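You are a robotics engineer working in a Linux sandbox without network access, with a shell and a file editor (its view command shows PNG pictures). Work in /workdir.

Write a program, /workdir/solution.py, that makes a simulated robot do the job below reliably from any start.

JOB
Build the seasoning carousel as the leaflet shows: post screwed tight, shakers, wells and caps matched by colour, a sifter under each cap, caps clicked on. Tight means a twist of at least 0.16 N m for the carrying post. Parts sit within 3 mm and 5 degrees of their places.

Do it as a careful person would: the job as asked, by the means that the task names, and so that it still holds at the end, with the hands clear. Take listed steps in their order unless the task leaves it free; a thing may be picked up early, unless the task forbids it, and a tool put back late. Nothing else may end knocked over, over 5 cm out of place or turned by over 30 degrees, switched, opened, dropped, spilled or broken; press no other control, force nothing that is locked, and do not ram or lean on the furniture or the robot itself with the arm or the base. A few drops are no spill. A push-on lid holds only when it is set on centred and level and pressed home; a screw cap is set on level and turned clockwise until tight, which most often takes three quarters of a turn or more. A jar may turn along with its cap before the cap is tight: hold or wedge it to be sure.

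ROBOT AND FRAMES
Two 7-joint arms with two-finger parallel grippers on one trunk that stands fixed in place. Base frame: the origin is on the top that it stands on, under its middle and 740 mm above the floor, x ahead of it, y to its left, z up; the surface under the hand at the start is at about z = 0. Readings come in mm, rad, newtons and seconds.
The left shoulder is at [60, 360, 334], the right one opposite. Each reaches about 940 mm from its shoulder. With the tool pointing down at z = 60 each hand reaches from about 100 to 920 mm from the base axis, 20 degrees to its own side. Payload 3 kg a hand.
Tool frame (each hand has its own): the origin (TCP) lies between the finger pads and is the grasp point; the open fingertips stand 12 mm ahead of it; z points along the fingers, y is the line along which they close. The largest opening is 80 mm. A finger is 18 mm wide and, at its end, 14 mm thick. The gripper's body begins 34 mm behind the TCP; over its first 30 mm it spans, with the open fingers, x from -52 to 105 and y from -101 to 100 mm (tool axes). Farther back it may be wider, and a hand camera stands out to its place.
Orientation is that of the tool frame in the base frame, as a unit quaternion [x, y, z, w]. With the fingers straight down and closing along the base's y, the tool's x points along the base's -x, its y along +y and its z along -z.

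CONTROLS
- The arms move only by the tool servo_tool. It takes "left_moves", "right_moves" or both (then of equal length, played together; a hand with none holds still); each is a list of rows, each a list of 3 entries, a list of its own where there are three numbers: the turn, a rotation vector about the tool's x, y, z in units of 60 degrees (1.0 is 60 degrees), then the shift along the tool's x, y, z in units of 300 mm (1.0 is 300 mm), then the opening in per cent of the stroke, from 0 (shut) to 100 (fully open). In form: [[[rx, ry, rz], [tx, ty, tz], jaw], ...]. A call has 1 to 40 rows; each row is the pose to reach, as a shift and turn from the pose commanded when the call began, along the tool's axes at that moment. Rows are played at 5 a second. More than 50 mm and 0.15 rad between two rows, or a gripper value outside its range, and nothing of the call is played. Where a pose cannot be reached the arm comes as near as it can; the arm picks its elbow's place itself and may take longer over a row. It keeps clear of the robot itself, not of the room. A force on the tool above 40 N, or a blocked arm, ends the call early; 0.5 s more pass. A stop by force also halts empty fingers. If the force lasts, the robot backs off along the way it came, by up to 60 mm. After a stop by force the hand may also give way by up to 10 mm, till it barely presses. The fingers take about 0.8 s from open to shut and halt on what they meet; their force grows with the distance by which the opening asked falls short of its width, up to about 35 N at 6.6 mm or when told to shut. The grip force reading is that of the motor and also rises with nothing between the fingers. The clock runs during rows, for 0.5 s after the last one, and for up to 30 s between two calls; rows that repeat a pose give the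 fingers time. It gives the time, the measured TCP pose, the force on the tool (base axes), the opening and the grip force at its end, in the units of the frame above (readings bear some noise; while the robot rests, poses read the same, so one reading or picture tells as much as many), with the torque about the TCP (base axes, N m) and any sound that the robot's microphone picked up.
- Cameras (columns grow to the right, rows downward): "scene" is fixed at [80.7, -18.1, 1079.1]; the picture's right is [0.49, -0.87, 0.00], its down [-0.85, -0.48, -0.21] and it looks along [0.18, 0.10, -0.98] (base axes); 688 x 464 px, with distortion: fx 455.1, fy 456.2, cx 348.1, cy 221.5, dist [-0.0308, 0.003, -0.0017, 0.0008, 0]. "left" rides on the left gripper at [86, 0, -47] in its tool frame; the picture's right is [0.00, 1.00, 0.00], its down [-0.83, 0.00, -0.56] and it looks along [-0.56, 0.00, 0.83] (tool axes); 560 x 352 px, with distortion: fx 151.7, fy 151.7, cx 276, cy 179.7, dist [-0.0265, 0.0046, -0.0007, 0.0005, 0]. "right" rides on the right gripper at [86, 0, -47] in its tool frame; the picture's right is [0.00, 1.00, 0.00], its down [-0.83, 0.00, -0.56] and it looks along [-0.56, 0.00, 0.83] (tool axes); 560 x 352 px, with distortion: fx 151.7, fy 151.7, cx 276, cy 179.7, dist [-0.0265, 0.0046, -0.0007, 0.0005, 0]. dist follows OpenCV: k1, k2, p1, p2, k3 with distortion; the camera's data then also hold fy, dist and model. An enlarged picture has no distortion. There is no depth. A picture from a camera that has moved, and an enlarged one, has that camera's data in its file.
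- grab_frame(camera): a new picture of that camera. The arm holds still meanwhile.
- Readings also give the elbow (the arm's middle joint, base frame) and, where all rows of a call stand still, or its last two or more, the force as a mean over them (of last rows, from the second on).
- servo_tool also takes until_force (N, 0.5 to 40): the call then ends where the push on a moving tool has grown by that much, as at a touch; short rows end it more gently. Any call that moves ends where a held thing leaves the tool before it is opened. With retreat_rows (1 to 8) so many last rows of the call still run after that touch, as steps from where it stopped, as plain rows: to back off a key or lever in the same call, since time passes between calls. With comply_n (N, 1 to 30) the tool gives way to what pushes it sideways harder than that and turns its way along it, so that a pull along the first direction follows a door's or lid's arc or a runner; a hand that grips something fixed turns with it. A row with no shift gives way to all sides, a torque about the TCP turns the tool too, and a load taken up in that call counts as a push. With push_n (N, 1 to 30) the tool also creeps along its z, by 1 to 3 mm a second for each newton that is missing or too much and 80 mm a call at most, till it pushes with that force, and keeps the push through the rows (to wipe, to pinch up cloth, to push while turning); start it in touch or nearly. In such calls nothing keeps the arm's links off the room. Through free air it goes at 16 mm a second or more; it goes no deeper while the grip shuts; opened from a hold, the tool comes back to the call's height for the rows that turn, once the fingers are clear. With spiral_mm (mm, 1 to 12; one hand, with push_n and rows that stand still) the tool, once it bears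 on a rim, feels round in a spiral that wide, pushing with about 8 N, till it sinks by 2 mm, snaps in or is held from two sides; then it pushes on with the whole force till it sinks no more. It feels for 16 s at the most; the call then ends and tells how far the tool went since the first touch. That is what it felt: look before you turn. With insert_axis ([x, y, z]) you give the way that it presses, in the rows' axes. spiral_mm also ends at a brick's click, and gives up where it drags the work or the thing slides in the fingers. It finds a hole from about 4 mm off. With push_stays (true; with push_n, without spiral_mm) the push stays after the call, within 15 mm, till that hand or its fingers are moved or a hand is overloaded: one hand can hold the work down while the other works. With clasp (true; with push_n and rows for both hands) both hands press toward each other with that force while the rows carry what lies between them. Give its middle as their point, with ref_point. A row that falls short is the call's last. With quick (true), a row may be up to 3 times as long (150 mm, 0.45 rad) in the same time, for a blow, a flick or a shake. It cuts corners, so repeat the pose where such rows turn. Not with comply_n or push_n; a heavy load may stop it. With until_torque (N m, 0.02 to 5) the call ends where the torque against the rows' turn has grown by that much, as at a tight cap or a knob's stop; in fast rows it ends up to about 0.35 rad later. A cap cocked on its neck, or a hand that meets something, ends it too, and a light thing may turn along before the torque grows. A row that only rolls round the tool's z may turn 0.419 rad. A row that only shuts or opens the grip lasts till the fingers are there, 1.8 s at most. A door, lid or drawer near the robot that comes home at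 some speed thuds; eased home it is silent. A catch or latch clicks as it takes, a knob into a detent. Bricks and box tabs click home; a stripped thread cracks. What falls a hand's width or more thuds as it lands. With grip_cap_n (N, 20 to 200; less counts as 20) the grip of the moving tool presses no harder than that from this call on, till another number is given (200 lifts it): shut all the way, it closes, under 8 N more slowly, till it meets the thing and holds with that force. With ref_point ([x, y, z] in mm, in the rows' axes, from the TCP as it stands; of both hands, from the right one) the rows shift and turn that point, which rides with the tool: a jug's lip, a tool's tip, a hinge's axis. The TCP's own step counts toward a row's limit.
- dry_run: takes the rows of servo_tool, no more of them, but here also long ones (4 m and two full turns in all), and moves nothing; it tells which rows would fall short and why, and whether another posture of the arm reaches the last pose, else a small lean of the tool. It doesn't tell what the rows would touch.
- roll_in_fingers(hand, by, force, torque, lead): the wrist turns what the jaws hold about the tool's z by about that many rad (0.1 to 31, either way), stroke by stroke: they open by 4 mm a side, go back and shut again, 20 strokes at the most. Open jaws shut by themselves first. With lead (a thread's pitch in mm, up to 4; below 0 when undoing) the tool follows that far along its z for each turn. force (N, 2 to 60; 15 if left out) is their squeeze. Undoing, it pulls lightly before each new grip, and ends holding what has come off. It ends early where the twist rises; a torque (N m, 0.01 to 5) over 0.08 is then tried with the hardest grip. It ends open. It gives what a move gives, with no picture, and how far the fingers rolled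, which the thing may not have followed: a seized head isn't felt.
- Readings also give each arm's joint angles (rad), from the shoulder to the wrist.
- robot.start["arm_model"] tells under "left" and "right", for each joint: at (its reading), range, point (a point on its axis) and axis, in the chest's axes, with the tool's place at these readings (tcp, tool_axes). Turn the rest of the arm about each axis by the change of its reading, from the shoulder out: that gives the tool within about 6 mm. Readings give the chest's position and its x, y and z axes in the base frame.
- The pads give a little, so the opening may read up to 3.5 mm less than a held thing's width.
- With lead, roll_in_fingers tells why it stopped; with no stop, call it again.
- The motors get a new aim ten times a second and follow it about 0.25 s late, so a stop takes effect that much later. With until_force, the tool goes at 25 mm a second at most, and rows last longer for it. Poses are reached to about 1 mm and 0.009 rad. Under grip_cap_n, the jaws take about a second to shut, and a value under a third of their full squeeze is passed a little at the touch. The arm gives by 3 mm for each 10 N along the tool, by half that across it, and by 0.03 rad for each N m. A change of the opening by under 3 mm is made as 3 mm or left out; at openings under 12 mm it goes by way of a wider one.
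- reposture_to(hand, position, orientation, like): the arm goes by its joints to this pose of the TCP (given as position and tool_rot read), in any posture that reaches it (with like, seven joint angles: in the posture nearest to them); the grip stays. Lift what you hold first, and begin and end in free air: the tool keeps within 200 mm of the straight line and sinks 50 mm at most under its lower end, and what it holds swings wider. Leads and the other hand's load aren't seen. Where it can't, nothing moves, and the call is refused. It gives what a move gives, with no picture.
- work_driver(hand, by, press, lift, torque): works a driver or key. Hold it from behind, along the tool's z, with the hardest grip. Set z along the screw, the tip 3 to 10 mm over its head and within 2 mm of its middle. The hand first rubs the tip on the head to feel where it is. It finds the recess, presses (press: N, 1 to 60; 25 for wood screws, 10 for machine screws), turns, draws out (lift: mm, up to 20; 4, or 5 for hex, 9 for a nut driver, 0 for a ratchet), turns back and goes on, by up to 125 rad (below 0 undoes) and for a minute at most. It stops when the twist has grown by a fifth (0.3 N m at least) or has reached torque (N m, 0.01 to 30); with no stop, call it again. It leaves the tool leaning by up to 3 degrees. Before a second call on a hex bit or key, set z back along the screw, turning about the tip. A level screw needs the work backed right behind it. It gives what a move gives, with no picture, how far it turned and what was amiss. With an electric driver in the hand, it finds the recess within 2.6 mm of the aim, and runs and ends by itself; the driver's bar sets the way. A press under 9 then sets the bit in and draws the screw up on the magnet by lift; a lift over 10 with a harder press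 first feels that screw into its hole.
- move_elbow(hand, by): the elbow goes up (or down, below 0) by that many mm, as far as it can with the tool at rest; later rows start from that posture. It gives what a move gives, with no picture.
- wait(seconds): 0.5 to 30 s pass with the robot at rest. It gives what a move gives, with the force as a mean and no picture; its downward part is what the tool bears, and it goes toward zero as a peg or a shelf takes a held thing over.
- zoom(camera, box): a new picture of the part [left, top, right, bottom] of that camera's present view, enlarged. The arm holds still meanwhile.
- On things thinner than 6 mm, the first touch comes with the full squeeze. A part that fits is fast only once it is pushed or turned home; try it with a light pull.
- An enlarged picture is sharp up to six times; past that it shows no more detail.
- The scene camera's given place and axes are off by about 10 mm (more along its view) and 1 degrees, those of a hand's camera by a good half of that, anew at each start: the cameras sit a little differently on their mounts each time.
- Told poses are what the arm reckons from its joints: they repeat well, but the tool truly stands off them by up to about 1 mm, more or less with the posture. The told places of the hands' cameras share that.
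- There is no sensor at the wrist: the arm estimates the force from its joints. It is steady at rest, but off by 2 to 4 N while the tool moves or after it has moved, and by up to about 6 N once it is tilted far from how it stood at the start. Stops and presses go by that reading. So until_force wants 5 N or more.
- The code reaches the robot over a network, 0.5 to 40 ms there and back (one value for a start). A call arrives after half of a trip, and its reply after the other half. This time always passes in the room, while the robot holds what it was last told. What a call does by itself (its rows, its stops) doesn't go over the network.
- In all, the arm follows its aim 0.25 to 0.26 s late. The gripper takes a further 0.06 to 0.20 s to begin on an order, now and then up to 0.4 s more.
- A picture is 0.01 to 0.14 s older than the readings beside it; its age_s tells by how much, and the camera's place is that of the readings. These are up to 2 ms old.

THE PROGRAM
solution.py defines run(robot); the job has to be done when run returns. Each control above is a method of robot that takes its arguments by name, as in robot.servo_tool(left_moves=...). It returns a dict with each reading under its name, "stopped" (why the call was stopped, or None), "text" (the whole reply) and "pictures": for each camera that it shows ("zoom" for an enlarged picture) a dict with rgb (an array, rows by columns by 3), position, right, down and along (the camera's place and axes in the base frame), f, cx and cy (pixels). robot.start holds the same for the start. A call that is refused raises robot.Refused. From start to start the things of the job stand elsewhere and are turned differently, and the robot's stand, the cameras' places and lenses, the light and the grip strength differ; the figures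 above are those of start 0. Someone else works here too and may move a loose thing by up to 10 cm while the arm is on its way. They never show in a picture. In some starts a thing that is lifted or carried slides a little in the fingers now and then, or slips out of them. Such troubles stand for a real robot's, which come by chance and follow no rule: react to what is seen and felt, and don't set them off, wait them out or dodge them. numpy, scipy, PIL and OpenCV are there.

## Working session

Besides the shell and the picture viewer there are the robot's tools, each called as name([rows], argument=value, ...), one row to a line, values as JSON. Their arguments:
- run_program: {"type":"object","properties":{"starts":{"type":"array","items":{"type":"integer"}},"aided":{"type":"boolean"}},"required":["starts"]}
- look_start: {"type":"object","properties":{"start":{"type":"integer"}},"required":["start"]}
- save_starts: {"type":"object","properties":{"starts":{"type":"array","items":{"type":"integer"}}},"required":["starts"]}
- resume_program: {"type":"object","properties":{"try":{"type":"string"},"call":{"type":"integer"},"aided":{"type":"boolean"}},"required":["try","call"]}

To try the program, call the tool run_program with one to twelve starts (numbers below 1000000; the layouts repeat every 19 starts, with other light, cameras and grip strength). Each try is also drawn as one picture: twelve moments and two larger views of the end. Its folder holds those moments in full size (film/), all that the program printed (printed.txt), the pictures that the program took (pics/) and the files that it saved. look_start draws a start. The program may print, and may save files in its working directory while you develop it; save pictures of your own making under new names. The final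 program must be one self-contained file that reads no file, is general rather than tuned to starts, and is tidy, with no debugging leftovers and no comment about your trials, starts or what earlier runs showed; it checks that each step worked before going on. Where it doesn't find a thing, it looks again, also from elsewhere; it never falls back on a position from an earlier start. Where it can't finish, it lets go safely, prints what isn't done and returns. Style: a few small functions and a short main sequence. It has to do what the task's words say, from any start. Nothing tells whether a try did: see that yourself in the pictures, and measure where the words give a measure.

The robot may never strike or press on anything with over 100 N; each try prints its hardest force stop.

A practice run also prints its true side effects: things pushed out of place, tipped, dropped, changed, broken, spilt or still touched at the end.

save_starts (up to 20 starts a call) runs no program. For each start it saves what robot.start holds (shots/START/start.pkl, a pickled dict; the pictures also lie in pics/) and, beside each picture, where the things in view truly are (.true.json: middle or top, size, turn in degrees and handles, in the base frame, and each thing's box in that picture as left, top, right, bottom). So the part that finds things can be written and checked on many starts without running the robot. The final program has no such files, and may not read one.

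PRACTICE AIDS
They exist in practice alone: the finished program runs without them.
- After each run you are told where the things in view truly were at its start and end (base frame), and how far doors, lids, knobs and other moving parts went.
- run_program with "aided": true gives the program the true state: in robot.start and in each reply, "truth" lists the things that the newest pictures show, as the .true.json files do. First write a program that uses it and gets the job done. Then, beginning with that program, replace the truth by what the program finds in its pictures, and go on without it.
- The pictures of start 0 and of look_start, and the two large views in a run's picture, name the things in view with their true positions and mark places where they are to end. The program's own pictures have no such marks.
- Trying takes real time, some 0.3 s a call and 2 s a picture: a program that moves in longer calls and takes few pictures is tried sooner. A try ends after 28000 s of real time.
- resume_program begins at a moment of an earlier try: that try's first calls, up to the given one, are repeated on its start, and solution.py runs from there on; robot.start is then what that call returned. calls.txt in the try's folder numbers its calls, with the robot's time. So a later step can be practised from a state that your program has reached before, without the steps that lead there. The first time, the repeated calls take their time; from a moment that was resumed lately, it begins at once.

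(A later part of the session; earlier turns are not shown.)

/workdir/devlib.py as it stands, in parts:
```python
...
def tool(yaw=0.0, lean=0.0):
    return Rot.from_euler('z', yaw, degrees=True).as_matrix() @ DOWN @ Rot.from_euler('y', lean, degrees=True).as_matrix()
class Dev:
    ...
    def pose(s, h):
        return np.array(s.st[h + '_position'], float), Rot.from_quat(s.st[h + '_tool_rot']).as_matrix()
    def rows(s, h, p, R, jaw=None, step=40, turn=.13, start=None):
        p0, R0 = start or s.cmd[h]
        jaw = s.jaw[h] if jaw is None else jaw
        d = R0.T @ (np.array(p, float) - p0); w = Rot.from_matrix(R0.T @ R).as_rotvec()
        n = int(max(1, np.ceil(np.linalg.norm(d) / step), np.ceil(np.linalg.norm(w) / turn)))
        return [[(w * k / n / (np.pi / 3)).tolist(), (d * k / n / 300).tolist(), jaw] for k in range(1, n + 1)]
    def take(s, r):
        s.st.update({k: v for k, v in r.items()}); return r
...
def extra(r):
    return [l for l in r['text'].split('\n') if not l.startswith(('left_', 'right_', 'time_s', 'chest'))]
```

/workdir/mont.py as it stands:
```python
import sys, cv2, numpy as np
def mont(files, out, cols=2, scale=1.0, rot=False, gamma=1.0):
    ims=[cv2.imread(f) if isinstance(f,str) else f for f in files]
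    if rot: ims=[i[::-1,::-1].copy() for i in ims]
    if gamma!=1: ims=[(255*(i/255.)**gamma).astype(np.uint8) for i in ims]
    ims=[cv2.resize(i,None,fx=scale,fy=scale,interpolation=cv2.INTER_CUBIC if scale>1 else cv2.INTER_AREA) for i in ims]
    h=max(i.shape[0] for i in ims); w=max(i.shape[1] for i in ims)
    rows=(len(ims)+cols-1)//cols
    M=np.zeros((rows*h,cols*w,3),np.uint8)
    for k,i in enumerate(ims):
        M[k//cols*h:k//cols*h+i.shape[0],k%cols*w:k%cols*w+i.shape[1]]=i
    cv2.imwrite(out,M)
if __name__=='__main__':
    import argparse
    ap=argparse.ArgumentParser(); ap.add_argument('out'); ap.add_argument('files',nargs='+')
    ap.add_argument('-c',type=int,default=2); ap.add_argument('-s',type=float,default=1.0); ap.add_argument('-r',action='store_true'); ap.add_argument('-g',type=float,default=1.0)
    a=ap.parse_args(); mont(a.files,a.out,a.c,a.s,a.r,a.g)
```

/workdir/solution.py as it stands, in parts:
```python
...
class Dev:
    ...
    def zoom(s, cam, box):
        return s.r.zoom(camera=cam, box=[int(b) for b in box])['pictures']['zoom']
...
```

```bash
cd /workdir; mkdir -p src; cat > src/a_kin.py <<'EOF'
import itertools
from collections import namedtuple
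from dataclasses import dataclass, field

import cv2
import numpy as np
from scipy import ndimage
from scipy.optimize import least_squares
from scipy.spatial.transform import Rotation

# Lengths are in mm; angles are in rad unless they are called degrees.

UP = np.array([0.0, 0.0, 1.0])
HANDS = ("left", "right")
OTHER = {"left": "right", "right": "left"}


class Trouble(Exception):
    """A step that did not work."""


def turn(axis, angle):
    """Rotation matrices about the x, y or z axis (0, 1, 2)."""
    angle = np.asarray(angle, float)
    i, j = (axis + 1) % 3, (axis + 2) % 3
    m = np.zeros(angle.shape + (3, 3))
    m[..., axis, axis] = 1
    m[..., i, i] = m[..., j, j] = np.cos(angle)
    m[..., j, i] = np.sin(angle)
    m[..., i, j] = -np.sin(angle)
    return m


def tool_axes(yaw, lean):
    """Fingers down, camera toward yaw; a positive lean raises the camera (degrees)."""
    down = np.diag([1.0, -1.0, -1.0])
    return turn(2, np.radians(yaw)) @ turn(1, -np.radians(lean)) @ down


def wrap(angle):
    return (angle + np.pi) % (2 * np.pi) - np.pi


def norm(v):
    return np.linalg.norm(v, axis=-1)


# ---------------------------------------------------------------- kinematics

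QUARTER = np.pi / 2
LINKS = [(0, 334, 0), (0, 0, -QUARTER), (0, 316, QUARTER), (82.5, 0, QUARTER),
         (-82.5, 384, -QUARTER), (0, 0, QUARTER), (88, 0, QUARTER)]
TOOL_LENGTH, TOOL_TWIST = 207.0, 0.75 * np.pi
JOINT_SIGN = np.array([1, 1, 1, -1, 1, -1, 1])
JOINT_ZERO = np.array([0, 0, 0, 0, 0, np.pi, np.pi / 4])
JOINT_LOW = np.array([-2.862, -1.727, -2.862, 0.105, -2.862, -0.575, -3.647])
JOINT_HIGH = np.array([2.862, 1.727, 2.862, 3.036, 2.862, 3.124, 2.076])
ARM_FOOT = np.array([60.0, -360.0, 0.0])
MIRROR = {"right": np.array([1.0, 1.0, 1.0]), "left": np.array([1.0, -1.0, 1.0])}


def link_frames(hand, q):
    """Origins and axes of the foot, the seven links and the tool, for postures q (n by 7)."""
    angles = q * JOINT_SIGN + JOINT_ZERO
    p = np.tile(ARM_FOOT, (len(q), 1))
    r = np.tile(np.eye(3), (len(q), 1, 1))
    origins, axes = [p], [r]
    for k, (across, along, twist) in enumerate(LINKS):
        r = r @ turn(0, twist)
        p = p + r @ np.array([across, 0, along])
        r = r @ turn(2, angles[:, k])
        origins.append(p)
        axes.append(r)
    origins.append(p + TOOL_LENGTH * r[:, :, 2])
    axes.append(r @ turn(2, TOOL_TWIST) * MIRROR[hand])
    return np.stack(origins, 1) * MIRROR[hand], np.stack(axes, 1) * MIRROR[hand][:, None]


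def tool_pose(hand, q):
    origins, axes = link_frames(hand, np.atleast_2d(q))
    shape = np.shape(q)[:-1]
    return origins[:, -1].reshape(shape + (3,)), axes[:, -1].reshape(shape + (3, 3))


def joint_room(q):
    return np.minimum(q - JOINT_LOW, JOINT_HIGH - q).min(-1)


def postures(hand, points, axes, samples=48):
    """Postures that reach the tool poses, and for each the index of its pose."""
    m = MIRROR[hand]
    index = np.repeat(np.arange(len(points)), samples)
    last = np.tile(np.linspace(JOINT_LOW[6], JOINT_HIGH[6], samples + 2)[1:-1], len(points))
    r7 = (m[:, None] * axes * m)[index] @ turn(2, -TOOL_TWIST)
    r6 = r7 @ turn(2, -last - JOINT_ZERO[6]) @ turn(0, -QUARTER)
    wrist = (points * m)[index] - TOOL_LENGTH * r7[:, :, 2] - LINKS[6][0] * r6[:, :, 0]
    back = ARM_FOOT + LINKS[0][1] * UP - wrist
    upper, fore = complex(-LINKS[3][0], -LINKS[2][1]), complex(*LINKS[4][:2])
    back6 = np.einsum("nij,ni->nj", r6, back)
    found = []
    with np.errstate(invalid="ignore"):
        span = (abs(upper) ** 2 + abs(fore) ** 2 - norm(back) ** 2) / (2 * abs(upper * fore))
        a4 = np.arccos(span) + np.angle(upper) - np.angle(fore)
        back4 = upper * np.exp(-1j * a4) - fore
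        rise = np.arcsin(back4.imag / norm(back6[:, :2]))
        for a6 in np.array([rise, np.pi - rise]) - np.arctan2(back6[:, 1], back6[:, 0]):
            r5 = r6 @ turn(2, -a6) @ turn(0, -QUARTER)
            back5 = np.einsum("nij,ni->nj", r5, back) / back4.real[:, None]
            a5 = np.arctan2(-back5[:, 1], back5[:, 0])
            r3 = r5 @ turn(2, -a5) @ turn(0, QUARTER) @ turn(2, -a4) @ turn(0, -QUARTER)
            for s in (1, -1):
                found.append(np.stack([
                    np.arctan2(s * r3[:, 1, 2], s * r3[:, 0, 2]), s * np.arccos(r3[:, 2, 2]),
                    np.arctan2(s * r3[:, 2, 1], -s * r3[:, 2, 0]), -wrap(a4), a5,
                    wrap(np.pi - a6 - 1) + 1, last], 1))
        q = np.concatenate(found)
        valid = joint_room(q) > 0
    return q[valid], np.tile(index, 4)[valid]


def follow(hand, q, points, axes, steps=4):
    """Postures passed when the tool goes straight to a pose with the least joint motion."""
    p0, r0 = tool_pose(hand, q)
    swing = Rotation.from_matrix(axes @ r0.swapaxes(-1, -2)).as_rotvec()
    passed = []
    for share in np.arange(1, steps + 1) / steps:
        p, r = p0 + share * (points - p0), Rotation.from_rotvec(share * swing).as_matrix() @ r0
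        for _ in range(2):
            origins, frames = link_frames(hand, q)
            spin = frames[:, 1:8, :, 2] * JOINT_SIGN[:, None] * MIRROR[hand][1]
            jacobian = np.concatenate([np.cross(spin, origins[:, 8:] - origins[:, 1:8]) / 300, spin], 2)
            twist = Rotation.from_matrix(r @ frames[:, 8].swapaxes(1, 2)).as_rotvec()
            error = np.concatenate([(p - origins[:, 8]) / 300, twist], 1)
            gram = jacobian.swapaxes(1, 2) @ jacobian + 1e-3 * np.eye(6)
            q = q + (jacobian @ np.linalg.solve(gram, error[..., None]))[..., 0]
        passed.append(q)
    return np.stack(passed, 1)
EOF
cat > tmp/t.py <<'EOF'
import sys,re; sys.path.insert(0,'src')
from a_kin import *
np.set_printoptions(precision=3,suppress=True,linewidth=150)
rng=np.random.default_rng(0)
for hand in HANDS:
    q=rng.uniform(JOINT_LOW,JOINT_HIGH,(50,7)); p,r=tool_pose(hand,q)
    Q,i=postures(hand,p,r); P,R=tool_pose(hand,Q)
    print(hand,len(Q),np.abs(P-p[i]).max(),np.abs(R-r[i]).max(),np.linalg.det(R).min())
print(tool_pose('left',np.array([-0.162, -0.122, 0.021, 2.463, 0.005, 0.803, -0.145])), tool_axes(180,0), tool_axes(180,30))
for f in ['runs/003_start0','runs/006_start0','runs/005_start0']:
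    last={}
    for l in open(f+'/printed.txt').readlines()[:26]:
        m=re.match(r'go (\w+) .* q (\[[^\]]*\]) (\S+)',l)
        if not m: continue
        h=m[1]; q=np.array(eval(m[2]))
        if h in last and m[3]=='None' and 'out of reach' not in l:
            p,r=tool_pose(h,q[None]); f_=follow(h,last[h][None],p,r,20)[0,-1]
            print(h,p[0].round(),'moved',np.abs(q-last[h]).max().round(2),'pred err',(q-f_).round(2),'q',q[[0,2,3]])
        last[h]=q
EOF
python3 tmp/t.py
```

```text
left 1525 1.5631940186722204e-12 2.1094237467877974e-15 0.9999999999999992
right 2063 5.7411853049416095e-12 2.1312812625851052e-14 0.9999999999999992
(array([519.41 , 425.076, 242.312]), array([[-1.   ,  0.   , -0.002],
       [ 0.   ,  1.   , -0.001],
       [ 0.002, -0.001, -1.   ]])) [[-1.  0.  0.]
 [ 0.  1.  0.]
 [ 0.  0. -1.]] [[-0.866  0.    -0.5  ]
 [ 0.     1.     0.   ]
 [ 0.5    0.    -0.866]]
left [479. 330. 480.] moved 1.15 pred err [ 0. -0. -0. -0. -0.  0.  0.] q [ 0.141 -0.056  2.14 ]
left [480. 250. 521.] moved 0.52 pred err [ 0. -0. -0.  0. -0. -0.  0.] q [ 0.321 -0.255  2.131]
left [560. 149. 599.] moved 0.49 pred err [-0.  0.  0. -0.  0.  0. -0.] q [ 0.4   -0.19   1.644]
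left [329.  49. 599.] moved 0.54 pred err [ 0.  0. -0.  0. -0. -0.  0.] q [0.492 0.103 2.161]
left [480. 330. 520.] moved 0.58 pred err [-0.01  0.    0.01  0.    0.   -0.   -0.  ] q [0.07  0.002 2.019]
left [480. 330. 520.] moved 1.49 pred err [ 0.01  0.   -0.01  0.   -0.   -0.    0.  ] q [-0.19   0.202  2.018]
left [480. 380. 520.] moved 0.85 pred err [ 0.  0. -0. -0. -0.  0.  0.] q [-0.436  0.518  2.091]
left [400. 501. 450.] moved 0.43 pred err [-0. -0.  0.  0.  0. -0. -0.] q [-0.445  0.258  2.52 ]
left [380. 330. 330.] moved 1.16 pred err [ 0. -0. -0. -0. -0.  0.  0.] q [ 0.291 -0.182  2.737]
left [380. 244. 325.] moved 0.72 pred err [ 0. -0. -0.  0. -0. -0.  0.] q [ 0.672 -0.737  2.861]
right [379. -50. 260.] moved 1.56 pred err [-0.02 -0.    0.02 -0.    0.    0.   -0.  ] q [0.698 0.072 2.506]
right [379.  51. 259.] moved 0.25 pred err [-0.01  0.    0.01 -0.   -0.    0.    0.  ] q [0.749 0.161 2.258]
right [380.  50. 260.] moved 1.58 pred err [-0.02  0.    0.02 -0.   -0.    0.    0.  ] q [0.735 0.175 2.262]
right [ 306. -245.  200.] moved 1.02 pred err [ 0.57 -0.2  -0.75 -0.05 -0.7   0.22  0.49] q [ 1.077 -0.841  3.033]
right [380.  60. 290.] moved 1.36 pred err [-0.    0.01 -0.    0.    0.01 -0.01 -0.01] q [ 2.536 -1.503  2.164]
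right [380.  60. 281.] moved 0.17 pred err [-0.    0.01 -0.    0.    0.01 -0.   -0.01] q [ 2.545 -1.536  2.182]
right [ 306. -245.  200.] moved 1.45 pred err [ 0. -0. -0. -0. -0.  0.  0.] q [ 1.091 -0.86   3.033]
right [ 307. -237.  147.] moved 0.0 pred err [-0.  0.  0.  0.  0. -0. -0.] q [ 1.257 -1.11   3.032]
right [ 390. -248.  200.] moved 0.23 pred err [-0.  0.  0.  0.  0. -0. -0.] q [ 1.347 -1.133  2.793]
right [ 390. -247.  127.] moved 0.31 pred err [-0.  0.  0.  0.  0. -0. -0.] q [ 1.564 -1.447  2.813]
right [ 390. -246.   97.] moved 0.23 pred err [ 0.    0.01  0.    0.    0.01 -0.01 -0.01] q [ 1.777 -1.682  2.8  ]
right [ 390. -246.   97.] moved 0.0 pred err [0. 0. 0. 0. 0. 0. 0.] q [ 1.777 -1.682  2.8  ]
right [ 391. -247.  200.] moved 0.56 pred err [-0.    0.01  0.    0.    0.01 -0.   -0.  ] q [ 1.34  -1.121  2.793]
```

```bash
cd /workdir; cat > src/b_room.py <<'EOF'


# ---------------------------------------------------------------- clearance

def row_of(a, b, count, radius):
    return [(*p, radius) for p in np.linspace(a, b, count)]


def both_sides(balls):
    return balls + [(x, -y, z, r) for x, y, z, r in balls]


# The robot as balls (x, y, z, radius) in the frames of its links; 8 is the tool.
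ARM_BALLS = {
    0: row_of((0, 0, 10), (0, 0, 120), 4, 66) + both_sides([(-45, 30, 15, 60), (-100, 30, 25, 60)]) + [(-60, 0, 75, 62)],
    1: row_of((0, 0, -170), (0, 0, -120), 2, 57) + [(0, -35, -60, 57)] + row_of((0, -25, 0), (0, -75, 0), 2, 58),
    2: row_of((0, 0, 25), (0, 0, 75), 2, 58) + [(0, -60, 35, 57)] + row_of((0, -120, 0), (0, -170, 0), 2, 57),
    3: [(0, 0, -95, 57), (35, 25, -50, 55)] + row_of((82, 25, 0), (82, 62, 0), 2, 55),
    4: row_of((0, 0, 25), (0, 0, 62), 2, 55) + [(-45, 50, 25, 55), (-82, 95, 0, 57)],
    5: [(0, 0, -225, 56), (0, 35, -180, 48)] + row_of((0, 70, -135), (0, 88, -50), 3, 36) + [(0, 35, 0, 50), (0, 82, 0, 50)],
    6: [(0, 0, 5, 50), (45, 5, 0, 46)] + row_of((88, -15, 0), (88, 38, 0), 2, 47),
    8: [(0, 0, -135, 47)] + both_sides([(0, 62, -130, 28)] + row_of((0, 12, -88), (0, 78, -88), 4, 27)
                                      + row_of((0, 11, -60), (0, 80, -60), 4, 24)
                                      + row_of((11, 7, -44), (11, 92, -44), 6, 9)
                                      + row_of((-11, 7, -44), (-11, 92, -44), 6, 9) + [(-46, 10, -53, 8)])
    + [(-40, 0, -70, 20), (90, 0, -69, 23), (55, 0, -86, 14)],
}
BALL_LINK = np.array([k for k, balls in ARM_BALLS.items() for _ in balls])
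BALLS = np.array([b for balls in ARM_BALLS.values() for b in balls], float)
MAST = np.array([(-5, 0, 25, -50, 1200), (0, 0, 72, -50, 140)], float)
LEAFLET_SLOPE, LEAFLET_HEIGHT = np.radians(62), 285.0


def finger_balls(gap):
    half = gap / 2
    return np.array(both_sides([(3, half + 7, 5, 7), (-3, half + 7, 5, 7), (0, half + 8, -6, 9), (0, half + 17, -26, 12)]))


def place_balls(hand, q, extra):
    """Centres, radii and link numbers of the arm's balls and of extra ones that ride with the tool."""
    balls = np.concatenate([BALLS, extra])
    link = np.concatenate([BALL_LINK, np.full(len(extra), 9)])
    origins, axes = link_frames(hand, q)
    centres = np.concatenate([origins[:, min(k, 8), None] + balls[link == k, :3] @ axes[:, min(k, 8)].swapaxes(1, 2)
                              for k in np.unique(link)], 1)
    return centres, balls[:, 3], link


def ball_gap(a, radii_a, b, radii_b):
    square = (a * a).sum(-1)[..., :, None] + (b * b).sum(-1)[..., None, :] - 2 * a @ b.swapaxes(-1, -2)
    return (np.sqrt(np.maximum(square, 0)) - radii_a[:, None] - radii_b).min((-1, -2))


def cylinder_gap(centres, radii, cylinders):
    """Least gap to upright cylinders (x, y, radius, bottom, top)."""
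    gap = np.full(len(centres), 1000.0)
    for x, y, radius, bottom, top in cylinders:
        side = np.hypot(centres[..., 0] - x, centres[..., 1] - y) - radius
        end = np.maximum(bottom - centres[..., 2], centres[..., 2] - top)
        gap = np.minimum(gap, (np.hypot(np.maximum(side, 0), np.maximum(end, 0)) - radii).min(1))
    return gap


def self_gap(centres, radii, link):
    def between(a, b):
        return ball_gap(centres[:, a], radii[a], centres[:, b], radii[b])
    return np.minimum.reduce([between(link <= 2, link >= 5), between((link == 3) | (link == 4), link >= 8),
                              between(link == 5, (link >= 8) & (radii < 40)) + 15])
EOF
cat > exp.py <<'EOF'
def run(robot):
    import re
    d = Dev(robot); rng = np.random.default_rng(1); out = []
    def gap(h, q):
        return self_gap(*place_balls(h, q, finger_balls(80)))
    def repost(h, q):
        p, r = tool_pose(h, q); t = d.st['time_s']; q0 = np.array(d.st[h + '_joint angles'])
        try:
            res = d.take(robot.reposture_to(hand=h, position=p.tolist(), orientation=Rot.from_matrix(r).as_quat().tolist(), like=q.tolist()))
        except robot.Refused as e:
            print('REFUSED', e); return False
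        d.cmd[h] = (p, r)
        print('repost dq', np.abs(q - q0).max().round(2), 'dt', round(res['time_s'] - t, 1), 'qerr', np.array(res[h + '_joint angles']) - q, 'perr', d.pose(h)[0] - p, res['stopped'], extra(res))
        return True
    h = 'left'
    for it in range(40):
        q0 = np.array(d.st[h + '_joint angles'])
        az = rng.uniform(-1.1, 1.1, 60); rad = rng.uniform(200, 300, 60)
        P = np.c_[60 + rad * np.cos(az), 360 + rad * np.sin(az), rng.uniform(190, 260, 60)]
        R = tool_axes(rng.uniform(0, 360, 60), rng.uniform(-10, 40, 60))
        Q, i = postures(h, P, R)
        Q = Q[(joint_room(Q) > .1)]; Q = Q[gap(h, Q) > 30]; Q = Q[rng.permutation(len(Q))]
        for q in Q[:300]:
            path = np.linspace(q0, q, 25); c, r, l = place_balls(h, path, finger_balls(80))
            mv = l > 1
            if gap(h, path).min() > 25 and (c[:, mv, 2] - r[mv]).min() > 150 and (c[..., 0] + r).max() < 560 + 60 * (it == 0) and (c[..., 1] - r).min() > 60: break
        else: continue
        if not repost(h, q): continue
        q = np.array(d.st[h + '_joint angles']); p, r = d.cmd[h]
        for k in range(8):
            az = rng.uniform(-1.2, 1.2); goal = np.array([60 + 60 * np.cos(az), 360 + 60 * np.sin(az), rng.uniform(10, 120)])
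            R2 = Rot.from_rotvec(rng.normal(0, .25, 3)).as_matrix() @ r
            t = robot.dry_run(**{h + '_moves': d.rows(h, goal, R2, step=norm(goal - p) / 39.5, turn=7)})['text']
            out.append((q, goal, R2, t))
    pickle.dump(out, open('log.pkl', 'wb'))
EOF
cat src/a_kin.py src/b_room.py devlib.py exp.py > solution.py
```

```text
(no output)
```

run_program(starts=[0])

```text
start 0: the program ran to its end; ended at 70 s after 234 calls; force stops 0; side effects: none; picture: runs/007_start0/film.png
truly, at the start (base frame, mm): thrust bearing middle [306.0, -245.0, 5.0], turned -78.0 degrees; turntable middle [380.0, -25.0, 15.0], turned -70.0 degrees; salt shaker middle [410.0, 364.0, 34.0], turned -75.0 degrees; sifter middle [116.0, 247.0, 8.0], turned -111.0 degrees; sugar shaker middle [315.0, 650.0, 34.0], turned -108.0 degrees; sifter middle [189.0, 262.0, 8.0], turned -74.0 degrees; chilli shaker middle [294.0, 331.0, 34.0], turned -97.0 degrees; sifter middle [167.0, 460.0, 8.0], turned -95.0 degrees; pepper shaker middle [370.0, 579.0, 34.0], turned -92.0 degrees; sifter middle [300.0, 541.0, 8.0], turned -82.0 degrees; cumin shaker middle [292.0, 442.0, 34.0], turned -85.0 degrees; sifter middle [100.0, 620.0, 8.0], turned -94.0 degrees; carrying post middle [390.0, -247.0, 54.0], turned -66.0 degrees; shaker cap middle [123.0, -189.0, 11.0], turned -85.0 degrees; shaker cap middle [128.0, 101.0, 11.0], turned -90.0 degrees; shaker cap middle [132.0, -7.0, 11.0], turned -95.0 degrees
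truly, at the end (base frame, mm): thrust bearing middle [306.0, -245.0, 5.0], turned -78.0 degrees; turntable middle [380.0, -25.0, 15.0], turned -70.0 degrees; salt shaker middle [410.0, 364.0, 34.0], turned -75.0 degrees; chilli shaker middle [294.0, 331.0, 34.0], turned -97.0 degrees; pepper shaker middle [370.0, 579.0, 34.0], turned -92.0 degrees; sifter middle [100.0, 620.0, 8.0], turned -94.0 degrees; carrying post middle [390.0, -247.0, 54.0], turned -66.0 degrees; shaker cap middle [123.0, -189.0, 11.0], turned -85.0 degrees; shaker cap middle [128.0, 101.0, 11.0], turned -90.0 degrees; shaker cap middle [132.0, -7.0, 11.0], turned -95.0 degrees; shaker cap middle [218.0, -213.0, 11.0], turned -122.0 degrees; shaker cap middle [159.0, -92.0, 11.0], turned -69.0 degrees; carousel foot middle [300.0, 190.0, 34.0], turned -90.0 degrees; leaflet middle [621.0, 237.0, 133.0], turned -90.0 degrees
  0.01 -0.   -0.02] perr [ 0.66 -0.07 -0.23] None []
repost dq 2.56 dt 4.9 qerr [-0.06  0.02  0.06  0.01  0.03 -0.02 -0.02] perr [-0.49 -0.35 -0.24] None []
repost dq 0.83 dt 2.1 qerr [ 0.  0. -0.  0.  0. -0. -0.] perr [-0.01 -0.04 -0.03] None []
repost dq 0.7 dt 1.7 qerr [-0. -0.  0.  0.  0.  0. -0.] perr [0.05 0.   0.4 ] None []
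repost dq 1.29 dt 2.8 qerr [-0.05  0.02  0.05  0.    0.02 -0.02 -0.03] perr [ 0.26 -0.28 -0.12] None []
repost dq 1.08 dt 2.1 qerr [-0.07  0.07  0.06  0.01  0.06 -0.05 -0.06] perr [-0.03 -0.01 -0.38] None []
repost dq 0.58 dt 1.7 qerr [-0.01  0.09 -0.01  0.01  0.04 -0.07 -0.04] perr [ 0.04  0.64 -0.08] None []
repost dq 1.01 dt 2.2 qerr [-0.04  0.07  0.03  0.01  0.04 -0.05 -0.04] perr [-0.22  0.16  0.1 ] None []
repost dq 0.74 dt 2.0 qerr [-0.04  0.01  0.04 -0.    0.01 -0.   -0.01] perr [-0.04 -0.41 -0.25] None []
repost dq 1.64 dt 3.4 qerr [-0.   -0.    0.   -0.    0.   -0.   -0.01] perr [ 0.02 -0.07 -0.26] None []
repost dq 2.55 dt 4.9 qerr [ 0.02 -0.04 -0.01 -0.01 -0.01  0.03  0.03] perr [-0.06 -0.57 -0.57] None []
repost dq 0.94 dt 2.3 qerr [-0.04  0.09  0.02  0.01  0.04 -0.07 -0.06] perr [-0.32 -0.02  0.25] None []
repost dq 1.11 dt 2.2 qerr [ 0.04 -0.04 -0.03 -0.   -0.02  0.04  0.02] perr [ 0.   -0.1  -0.16] None []
repost dq 0.8 dt 2.0 qerr [-0.01  0.    0.01  0.    0.01 -0.   -0.01] perr [ 0.25 -0.05  0.35] None []
repost dq 0.8 dt 2.0 qerr [-0.01 -0.    0.01  0.    0.01  0.   -0.01] perr [-0.   -0.21  0.13] None []
repost dq 1.11 dt 2.6 qerr [-0.    0.   -0.    0.    0.   -0.   -0.01] perr [ 0.16 -0.32 -0.27] None []
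repost dq 1.51 dt 2.7 qerr [ 0.04 -0.02 -0.03 -0.   -0.02  0.02  0.02] perr [-0.11 -0.28 -0.04] None []
repost dq 1.5 dt 2.8 qerr [-0. -0. -0. -0.  0.  0. -0.] perr [-0.23  0.11 -0.23] None []
repost dq 0.98 dt 2.1 qerr [-0.04  0.03  0.06  0.    0.05 -0.   -0.04] perr [-0.24 -0.09  0.13] None []
repost dq 0.81 dt 1.7 qerr [-0.05  0.09  0.03  0.01  0.05 -0.06 -0.06] perr [-0.16  0.2   0.09] None []
repost dq 1.34 dt 2.6 qerr [ 0.01 -0.03 -0.01 -0.   -0.02  0.03  0.01] perr [ 0.13  0.6  -0.02] None []
repost dq 1.04 dt 2.0 qerr [-0.06  0.08  0.05  0.01  0.05 -0.05 -0.06] perr [ 0.07 -0.5   0.34] None []
repost dq 1.42 dt 3.1 qerr [-0.04  0.1   0.01  0.01  0.05 -0.07 -0.06] perr [-0.22 -0.22  0.17] None []
repost dq 1.23 dt 2.5 qerr [-0.05  0.06  0.05  0.01  0.03 -0.04 -0.04] perr [-0.18 -0.37 -0.17] None []
repost dq 2.24 dt 4.4 qerr [-0.05 -0.03  0.04 -0.01  0.02  0.03 -0.03] perr [ 0.1  -0.14  0.03] None []
```

```bash
cd /workdir; cat > tmp/t.py <<'EOF'
import sys,re,pickle; 
exec(open('src/a_kin.py').read()+open('src/b_room.py').read())
np.set_printoptions(precision=1,suppress=True,linewidth=150)
L=pickle.load(open('runs/007_start0/log.pkl','rb'))
print(L[0][3][:400])
res=[]
for q,g,R,t in L:
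    m=re.search(r'\(row (\d+): ([^;]*); short by ([\d.]+) mm',t)
    if not m: continue
    k=int(m[1]); path=follow('left',q[None],g[None],R[None],40)[0]
    if (joint_room(path[:k])<0.01).any() or 'body' not in m[2]: continue
    c,r,l=place_balls('left',path[max(k-2,0):k],finger_balls(80))
    D=norm(c[:,:,None]-c[:,None])-r[:,None]-r
    mask=((l[:,None]<=2)&(l>=5))|(((l[:,None]==3)|(l[:,None]==4))&(l>=8))
    D=np.where(mask,D,999); i,j=np.unravel_index(D[-1].argmin(),D[-1].shape)
    res.append((l[i],l[j],i,j,D[0].min(),D[-1].min(),self_gap(c,r,l)[-1],float(m[3])))
res=np.array(sorted(res)); print(len(res))
for key in np.unique(res[:,:2],axis=0):
    s=res[(res[:,:2]==key).all(1)]
    print(key,len(s),'gap before',np.sort(s[:,4]).round().astype(int).tolist())
EOF
python3 tmp/t.py; grep -c REFUSED runs/007_start0/printed.txt; python3 - <<'EOF'
import json,glob
for f in sorted(glob.glob('shots/*/pics/000_*.true.json')):
    for t in json.load(open(f))['things']:
        if t['name'] in ('leaflet','carousel foot'): print(f.split('/')[1],t['name'],t['centre'],t['size'],t['yaw'])
EOF
```

```text
left hand would fall short: row 23, 24, 25, 26, 27, 28, 29, 30, 31, 32, 33, 34, 35, 36, 37, 38, 39, 40 (row 23: the arm would meet the robot's body; short by 9.0 mm and 0.017 rad; no clear posture reaches the last pose from here)
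26
[1. 5.] 14 gap before [-33, -19, -18, -18, -15, -13, -10, -9, -9, -8, -3, -3, 8, 8]
[1. 8.] 5 gap before [-7, 2, 16, 18, 28]
[2. 6.] 7 gap before [9, 10, 13, 14, 14, 15, 19]
0
```

```bash
cd /workdir; cat >> src/b_room.py <<'EOF'


@dataclass
class Room:
    """What stands round the robot; until it is seen, the table is taken to end at the right arm's foot."""
    right: float = -430.0
    left: float = 430.0
    front: float = 760.0
    leaflet: tuple = (430.0, -450.0, 450.0)
    parts: list = field(default_factory=list)

    def fixed_gap(self, centres, radii):
        """Gap to the walls, the curtain, the camera mast and the leaflet."""
        x, y, z = np.moveaxis(centres, -1, 0)
        wall = y - (self.right - 85)
        curtain = np.hypot(np.maximum(y - (self.right - 40), 0), np.maximum(230 - x, 0))
        edge, first, last = self.leaflet
        face = np.maximum(z * np.cos(LEAFLET_SLOPE) - (x - edge) * np.sin(LEAFLET_SLOPE), z - LEAFLET_HEIGHT)
        leaflet = np.hypot(np.maximum(face, 0), np.maximum(np.maximum(first - y, y - last), 0))
        gap = np.minimum.reduce([wall - 20, curtain - 20, self.front - x, leaflet - 5, 1000 - z])
        return np.minimum((gap - radii).min(1), cylinder_gap(centres, radii, MAST) - 10)

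    def part_gap(self, centres, radii, skip=()):
        solids = [solid for part in self.parts if part not in skip for solid in part.solids()]
        return cylinder_gap(centres, radii, solids)
EOF
cat > src/c_rig.py <<'EOF'


# ---------------------------------------------------------------- the robot

FULL_GAP = 80.0
PARKED = np.array([0.1, -1.0, 0.0, 2.2, 0.0, 1.9, 0.0])
NO_LOAD = np.zeros((0, 4))


class Rig:
    """The robot with its last readings, its loads and its picture of the room."""

    def __init__(self, robot):
        self.robot, self.read, self.room = robot, dict(robot.start), Room()
        self.jaw = {hand: FULL_GAP for hand in HANDS}
        self.load = {hand: NO_LOAD for hand in HANDS}
        self.mount = {hand: np.zeros(6) for hand in HANDS}
        self.random = np.random.default_rng(0)

    def call(self, control, **arguments):
        try:
            reply = getattr(self.robot, control)(**arguments)
        except self.robot.Refused as refusal:
            raise Trouble(f"{control} was refused: {refusal}") from None
        self.read.update(reply)
        return reply

    def joints(self, hand):
        return np.array(self.read[hand + "_joint angles"])

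    def width(self, hand):
        return self.read[hand + "_width"]

    def point(self, hand):
        return np.array(self.read[hand + "_position"])

    def axes(self, hand):
        return Rotation.from_quat(self.read[hand + "_tool_rot"]).as_matrix()

    def rows(self, hand, point, axes=None, step=25.0, rest=0):
        """Rows for a straight move of the tool."""
        now = self.axes(hand)
        shift = now.T @ (point - self.point(hand))
        swing = np.zeros(3) if axes is None else Rotation.from_matrix(now.T @ axes).as_rotvec()
        count = int(np.clip(np.ceil(max(norm(shift) / step, norm(swing) / 0.1)), 1, 40 - rest))
        shares = [*np.arange(1, count + 1) / count, *[1.0] * rest]
        opening = 100 * self.jaw[hand] / FULL_GAP
        return [[(s * swing * 3 / np.pi).tolist(), (s * shift / 300).tolist(), opening] for s in shares]

    def glide(self, hand, point, axes=None, step=25.0, rest=0, **options):
        return self.call("servo_tool", **{hand + "_moves": self.rows(hand, point, axes, step, rest)}, **options)

    def can_glide(self, hand, point, axes=None):
        reply = self.call("dry_run", **{hand + "_moves": self.rows(hand, point, axes, 10.0)})
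        return "fall short" not in reply["text"]

    def set_jaw(self, hand, gap, **options):
        self.jaw[hand] = gap
        return self.glide(hand, self.point(hand), rest=2, **options)

    def gaps(self, hand, q, gap=None, load=None, skip=()):
        """For postures q: the room left round the arm itself, and the gap to the parts and the table."""
        gap = self.width(hand) if gap is None else gap
        extra = np.concatenate([finger_balls(gap), self.load[hand] if load is None else load])
        centres, radii, link = place_balls(hand, q, extra)
        other, other_radii, _ = place_balls(OTHER[hand], self.joints(OTHER[hand])[None], finger_balls(FULL_GAP))
        moving, body = link >= 3, np.arange(len(link)) < len(BALLS)
        arm = np.minimum.reduce([
            self_gap(centres, radii, link) - 14, 400 * (joint_room(q) - 0.03),
            ball_gap(centres[:, moving], radii[moving], other[0], other_radii) - 20,
            self.room.fixed_gap(centres[:, moving], radii[moving])])
        table = (centres[:, moving & body, 2] - radii[moving & body]).min(1)
        return arm, np.minimum(table, self.room.part_gap(centres[:, link >= 5], radii[link >= 5], skip))


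# ---------------------------------------------------------------- travel

def joint_distance(a, b):
    return norm((a - b) * [1, 1, 0.8, 0.8, 0.5, 0.5, 0.3])


def joint_line(a, b, step):
    return np.linspace(a, b, int(np.abs(b - a).max() / step) + 2)


def way_test(rig, hand, ends, tilt):
    """A test of postures on the way; it asks no more room than the two ends have."""
    def lowest(q):
        centres, radii, link = place_balls(hand, q, np.concatenate([finger_balls(FULL_GAP), rig.load[hand]]))
        return (centres[:, link == 9, 2] - radii[link == 9]).min(1)

    arm, parts = rig.gaps(hand, ends)
    need = min(arm.min() - 3, 4), min(parts.min() - 3, 18), min(lowest(ends).min() - 3, 30)
    upright = tool_pose(hand, ends[0])[1][2]

    def passes(q):
        arm, parts = rig.gaps(hand, q)
        level = tool_pose(hand, q)[1][:, 2] @ upright >= np.cos(np.radians(tilt))
        return (arm > need[0]) & (parts > need[1]) & (lowest(q) > need[2]) & level
    return passes


def via_postures(rig, hand, ends, count=160):
    """Postures above and between the two ends, with the tool leaning as at either."""
    points, axes = tool_pose(hand, ends)
    share = rig.random.uniform(-0.2, 1.2, (count, 1)).clip(0, 1)
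    points = points[0] + share * (points[1] - points[0]) + rig.random.normal([40, 0, 90], [70, 70, 70], (count, 3))
    axes = turn(2, rig.random.normal(0, 1.2, count)) @ axes[(share[:, 0] > 0.5).astype(int)]
    q = postures(hand, points, axes, 24)[0]
    mixed = ends[0] + rig.random.uniform(0, 1, (count, 7)) * (ends[1] - ends[0]) + rig.random.normal(0, 0.25, (count, 7))
    return np.concatenate([q, mixed])


def plan_way(rig, hand, start, goal, tilt=180.0):
    """Corner postures of a clear way by the joints, or None."""
    ends = np.array([start, goal])
    passes = way_test(rig, hand, ends, tilt)

    def clear(a, b):
        line = joint_line(a, b, 0.04)
        return passes(line[3::6]).all() and passes(line).all() if len(line) > 4 else passes(line).all()

    if clear(start, goal):
        return [start, goal]
    vias = via_postures(rig, hand, ends)
    vias = vias[np.argsort(joint_distance(start, vias) + joint_distance(vias, goal))]
    vias = np.concatenate([vias[:300], rig.random.permutation(vias[300:])[:300]])
    trees = [[start]], [[goal]]
    for via in vias[passes(vias)][:120]:
        joined = []
        for tree in trees:
            nearest = sorted(tree, key=lambda way: joint_distance(way[-1], via) + 0.5 * len(way))
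            way = next((way for way in nearest[:2] if clear(way[-1], via)), None)
            if way:
                tree.append(way + [via])
                joined.append(way)
        if len(joined) == 2:
            return joined[0] + [via] + joined[1][::-1]
    return None


def drive(rig, hand, way):
    """Plays a planned way in short joint moves."""
    for a, b in zip(way, way[1:]):
        for q in joint_line(a, b, 0.9)[1:]:
            point, axes = tool_pose(hand, q)
            reply = rig.call("reposture_to", hand=hand, position=point.tolist(), like=q.tolist(),
                             orientation=Rotation.from_matrix(axes).as_quat().tolist())
            if reply["stopped"]:
                raise Trouble(f"the {hand} arm stopped on its way: {reply['stopped']}")


def travel(rig, hand, goals, tilt=180.0):
    """Goes to the first of the postures that a clear way leads to."""
    for goal in goals:
        way = plan_way(rig, hand, rig.joints(hand), goal, tilt)
        if way:
            drive(rig, hand, way)
            return goal
    raise Trouble(f"no clear way for the {hand} arm")


def park(rig, hand):
    if np.abs(rig.joints(hand) - PARKED).max() > 0.25:
        travel(rig, hand, [PARKED] * 4)


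def go_to_any(rig, hand, points, axes, cost=0.0):
    """Takes the empty hand to whichever of the poses is roomy and near."""
    park(rig, OTHER[hand])
    q, index = postures(hand, points, axes)
    cost = np.broadcast_to(cost, len(points))[index] + joint_distance(rig.joints(hand), q)
    order = np.argsort(cost)[:1500]
    if len(order):
        arm, parts = rig.gaps(hand, q[order])
        cost = cost[order] - 0.04 * np.minimum(arm, 30)
        order = order[np.argsort(np.where((arm > 2) & (parts > 20), cost, np.inf))[:((arm > 2) & (parts > 20)).sum()]]
    travel(rig, hand, q[order[:40:8]])
EOF
cat > exp.py <<'EOF'
import pickle, time
CAMERA_AT = np.array([86., 0, -47])
def run(robot):
    rig = Rig(robot); log = []
    t = time.time()
    def station(hand, y):
        R = tool_axes(np.array([180., 165, 195]), 34)
        go_to_any(rig, hand, np.array([340, y, 420.]) - R @ CAMERA_AT, R, np.array([0, 1., 1.]))
        a = robot.grab_frame(camera=hand)['pictures'][hand]
        b = robot.zoom(camera=hand, box=[112, 72, 440, 277])['pictures']['zoom']
        log.append((hand, y, a, b, {k: v for k, v in rig.read.items() if k.startswith(('left_', 'right_'))}, rig.read.get('truth')))
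        print(hand, y, rig.joints(hand), round(time.time() - t), rig.read['time_s'])
    foot = [t['centre'][1] for t in robot.start['truth'] if t['name'] == 'turntable'][0] + 215
    rig.room.right = foot - 622
    for k, y in enumerate(foot + np.array([410, 140, -130, -400])):
        station('left' if y > 0 else 'right', y)
    park(rig, 'left'); park(rig, 'right')
    r = robot.grab_frame(camera='scene')
    pickle.dump((log, r['pictures']['scene'], r.get('truth')), open('log.pkl', 'wb'))
EOF
cat src/a_kin.py src/b_room.py src/c_rig.py exp.py > solution.py
```

```text
(no output)
```

run_program(starts=[0,1], aided=true)

```text
start 0: the program ran to its end; ended at 16 s after 18 calls; force stops 0; side effects: none; picture: runs/008_start0/film.png
truly, at the start (base frame, mm): thrust bearing middle [306.0, -245.0, 5.0], turned -78.0 degrees; turntable middle [380.0, -25.0, 15.0], turned -70.0 degrees; salt shaker middle [410.0, 364.0, 34.0], turned -75.0 degrees; sifter middle [116.0, 247.0, 8.0], turned -111.0 degrees; sugar shaker middle [315.0, 650.0, 34.0], turned -108.0 degrees; sifter middle [189.0, 262.0, 8.0], turned -74.0 degrees; chilli shaker middle [294.0, 331.0, 34.0], turned -97.0 degrees; sifter middle [167.0, 460.0, 8.0], turned -95.0 degrees; pepper shaker middle [370.0, 579.0, 34.0], turned -92.0 degrees; sifter middle [300.0, 541.0, 8.0], turned -82.0 degrees; cumin shaker middle [292.0, 442.0, 34.0], turned -85.0 degrees; sifter middle [100.0, 620.0, 8.0], turned -94.0 degrees; carrying post middle [390.0, -247.0, 54.0], turned -66.0 degrees; shaker cap middle [123.0, -189.0, 11.0], turned -85.0 degrees; shaker cap middle [128.0, 101.0, 11.0], turned -90.0 degrees; shaker cap middle [132.0, -7.0, 11.0], turned -95.0 degrees
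truly, at the end (base frame, mm): thrust bearing middle [306.0, -245.0, 5.0], turned -78.0 degrees; turntable middle [380.0, -25.0, 15.0], turned -70.0 degrees; salt shaker middle [410.0, 364.0, 34.0], turned -75.0 degrees; sifter middle [116.0, 247.0, 8.0], turned -111.0 degrees; sugar shaker middle [315.0, 650.0, 34.0], turned -108.0 degrees; sifter middle [189.0, 262.0, 8.0], turned -74.0 degrees; chilli shaker middle [294.0, 331.0, 34.0], turned -97.0 degrees; sifter middle [167.0, 460.0, 8.0], turned -95.0 degrees; pepper shaker middle [370.0, 579.0, 34.0], turned -92.0 degrees; sifter middle [300.0, 541.0, 8.0], turned -82.0 degrees; cumin shaker middle [292.0, 442.0, 34.0], turned -85.0 degrees; sifter middle [100.0, 620.0, 8.0], turned -94.0 degrees; carrying post middle [390.0, -247.0, 54.0], turned -66.0 degrees; shaker cap middle [123.0, -189.0, 11.0], turned -85.0 degrees; shaker cap middle [128.0, 101.0, 11.0], turned -90.0 degrees; shaker cap middle [132.0, -7.0, 11.0], turned -95.0 degrees
left 600.0 [ 0.126 -0.131 -0.6    2.164 -0.316  1.634 -0.38 ] 5 5.3
left 330.0 [ 0.216 -0.29  -0.138  2.344  0.016  1.672  0.093] 7 7.0
left 60.0 [ 0.407 -0.098  0.129  2.173  0.424  1.515  0.668] 9 8.7
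right -210.0 [-0.119 -0.232  0.419  2.271  0.239  1.665  0.213] 14 14.5

start 1: the program ran to its end; ended at 20 s after 19 calls; force stops 0; side effects: none; picture: runs/008_start1/film.png
truly, at the start (base frame, mm): thrust bearing middle [301.0, -636.0, 5.0], turned -70.0 degrees; turntable middle [380.0, -425.0, 15.0], turned -70.0 degrees; salt shaker middle [406.0, 31.0, 34.0], turned -76.0 degrees; sifter middle [300.0, -86.0, 8.0], turned -66.0 degrees; sugar shaker middle [361.0, 238.0, 34.0], turned -125.0 degrees; sifter middle [178.0, -30.0, 8.0], turned -106.0 degrees; chilli shaker middle [402.0, -73.0, 34.0], turned -110.0 degrees; sifter middle [133.0, 64.0, 8.0], turned -81.0 degrees; pepper shaker middle [286.0, 82.0, 34.0], turned -97.0 degrees; sifter middle [287.0, 151.0, 8.0], turned -94.0 degrees; cumin shaker middle [328.0, 8.0, 34.0], turned -117.0 degrees; sifter middle [152.0, 190.0, 8.0], turned -68.0 degrees; carrying post middle [372.0, -633.0, 54.0], turned -79.0 degrees; shaker cap middle [157.0, -567.0, 11.0], turned -90.0 degrees; shaker cap middle [181.0, -323.0, 11.0], turned -111.0 degrees; shaker cap middle [211.0, -417.0, 11.0], turned -114.0 degrees
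truly, at the end (base frame, mm): thrust bearing middle [301.0, -636.0, 5.0], turned -70.0 degrees; turntable middle [380.0, -425.0, 15.0], turned -70.0 degrees; salt shaker middle [406.0, 31.0, 34.0], turned -76.0 degrees; sifter middle [300.0, -86.0, 8.0], turned -66.0 degrees; sugar shaker middle [361.0, 238.0, 34.0], turned -125.0 degrees; sifter middle [178.0, -30.0, 8.0], turned -106.0 degrees; chilli shaker middle [402.0, -73.0, 34.0], turned -110.0 degrees; sifter middle [133.0, 64.0, 8.0], turned -81.0 degrees; pepper shaker middle [286.0, 82.0, 34.0], turned -97.0 degrees; sifter middle [287.0, 151.0, 8.0], turned -94.0 degrees; cumin shaker middle [328.0, 8.0, 34.0], turned -117.0 degrees; sifter middle [152.0, 190.0, 8.0], turned -68.0 degrees; carrying post middle [372.0, -633.0, 54.0], turned -79.0 degrees; shaker cap middle [157.0, -567.0, 11.0], turned -90.0 degrees; shaker cap middle [181.0, -323.0, 11.0], turned -111.0 degrees; shaker cap middle [211.0, -417.0, 11.0], turned -114.0 degrees
left 200.0 [ 0.461 -0.204 -0.106  2.267  0.18   1.637  0.325] 5 5.4
right -70.0 [-0.71  -0.108  1.258  2.079  0.38   1.632  0.435] 9 11.8
right -340.0 [-0.935 -0.473  0.883  2.335  0.243  1.723 -0.257] 11 13.8
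right -610.0 [-1.049 -0.11   0.52   2.157 -0.243  1.597 -0.489] 14 16.1
```

```bash
cd /workdir; python3 - <<EOF
import pickle, cv2, numpy as np
from mont import mont
L,sc,tr=pickle.load(open('runs/008_start0/log.pkl','rb'))
mont([l[3]['rgb'][:,:,::-1].copy() for l in L]+[L[1][2]['rgb'][:,:,::-1].copy(),cv2.resize(sc['rgb'][:,:,::-1],(520,350))],'tmp/a.png',2,1.0,False,0.7)
for l in L: print([t['name'] for t in l[5]])
print([(t['name'],t['centre'],t['size'],t['yaw']) for l in L for t in l[5] if t['name'] in ('leaflet','carousel foot')])
EOF
```

```text
['thrust bearing', 'turntable', 'salt shaker', 'sifter', 'sugar shaker', 'sifter', 'chilli shaker', 'sifter', 'pepper shaker', 'sifter', 'cumin shaker', 'sifter', 'carrying post', 'shaker cap', 'shaker cap', 'shaker cap']
['thrust bearing', 'turntable', 'salt shaker', 'sifter', 'sugar shaker', 'sifter', 'chilli shaker', 'sifter', 'pepper shaker', 'sifter', 'cumin shaker', 'sifter', 'carrying post', 'shaker cap', 'shaker cap', 'shaker cap']
['thrust bearing', 'turntable', 'salt shaker', 'sifter', 'sugar shaker', 'sifter', 'chilli shaker', 'sifter', 'pepper shaker', 'sifter', 'cumin shaker', 'sifter', 'carrying post', 'shaker cap', 'shaker cap', 'shaker cap']
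['thrust bearing', 'turntable', 'salt shaker', 'sifter', 'sugar shaker', 'sifter', 'chilli shaker', 'sifter', 'pepper shaker', 'sifter', 'cumin shaker', 'sifter', 'carrying post', 'shaker cap', 'shaker cap', 'shaker cap']
[]
```

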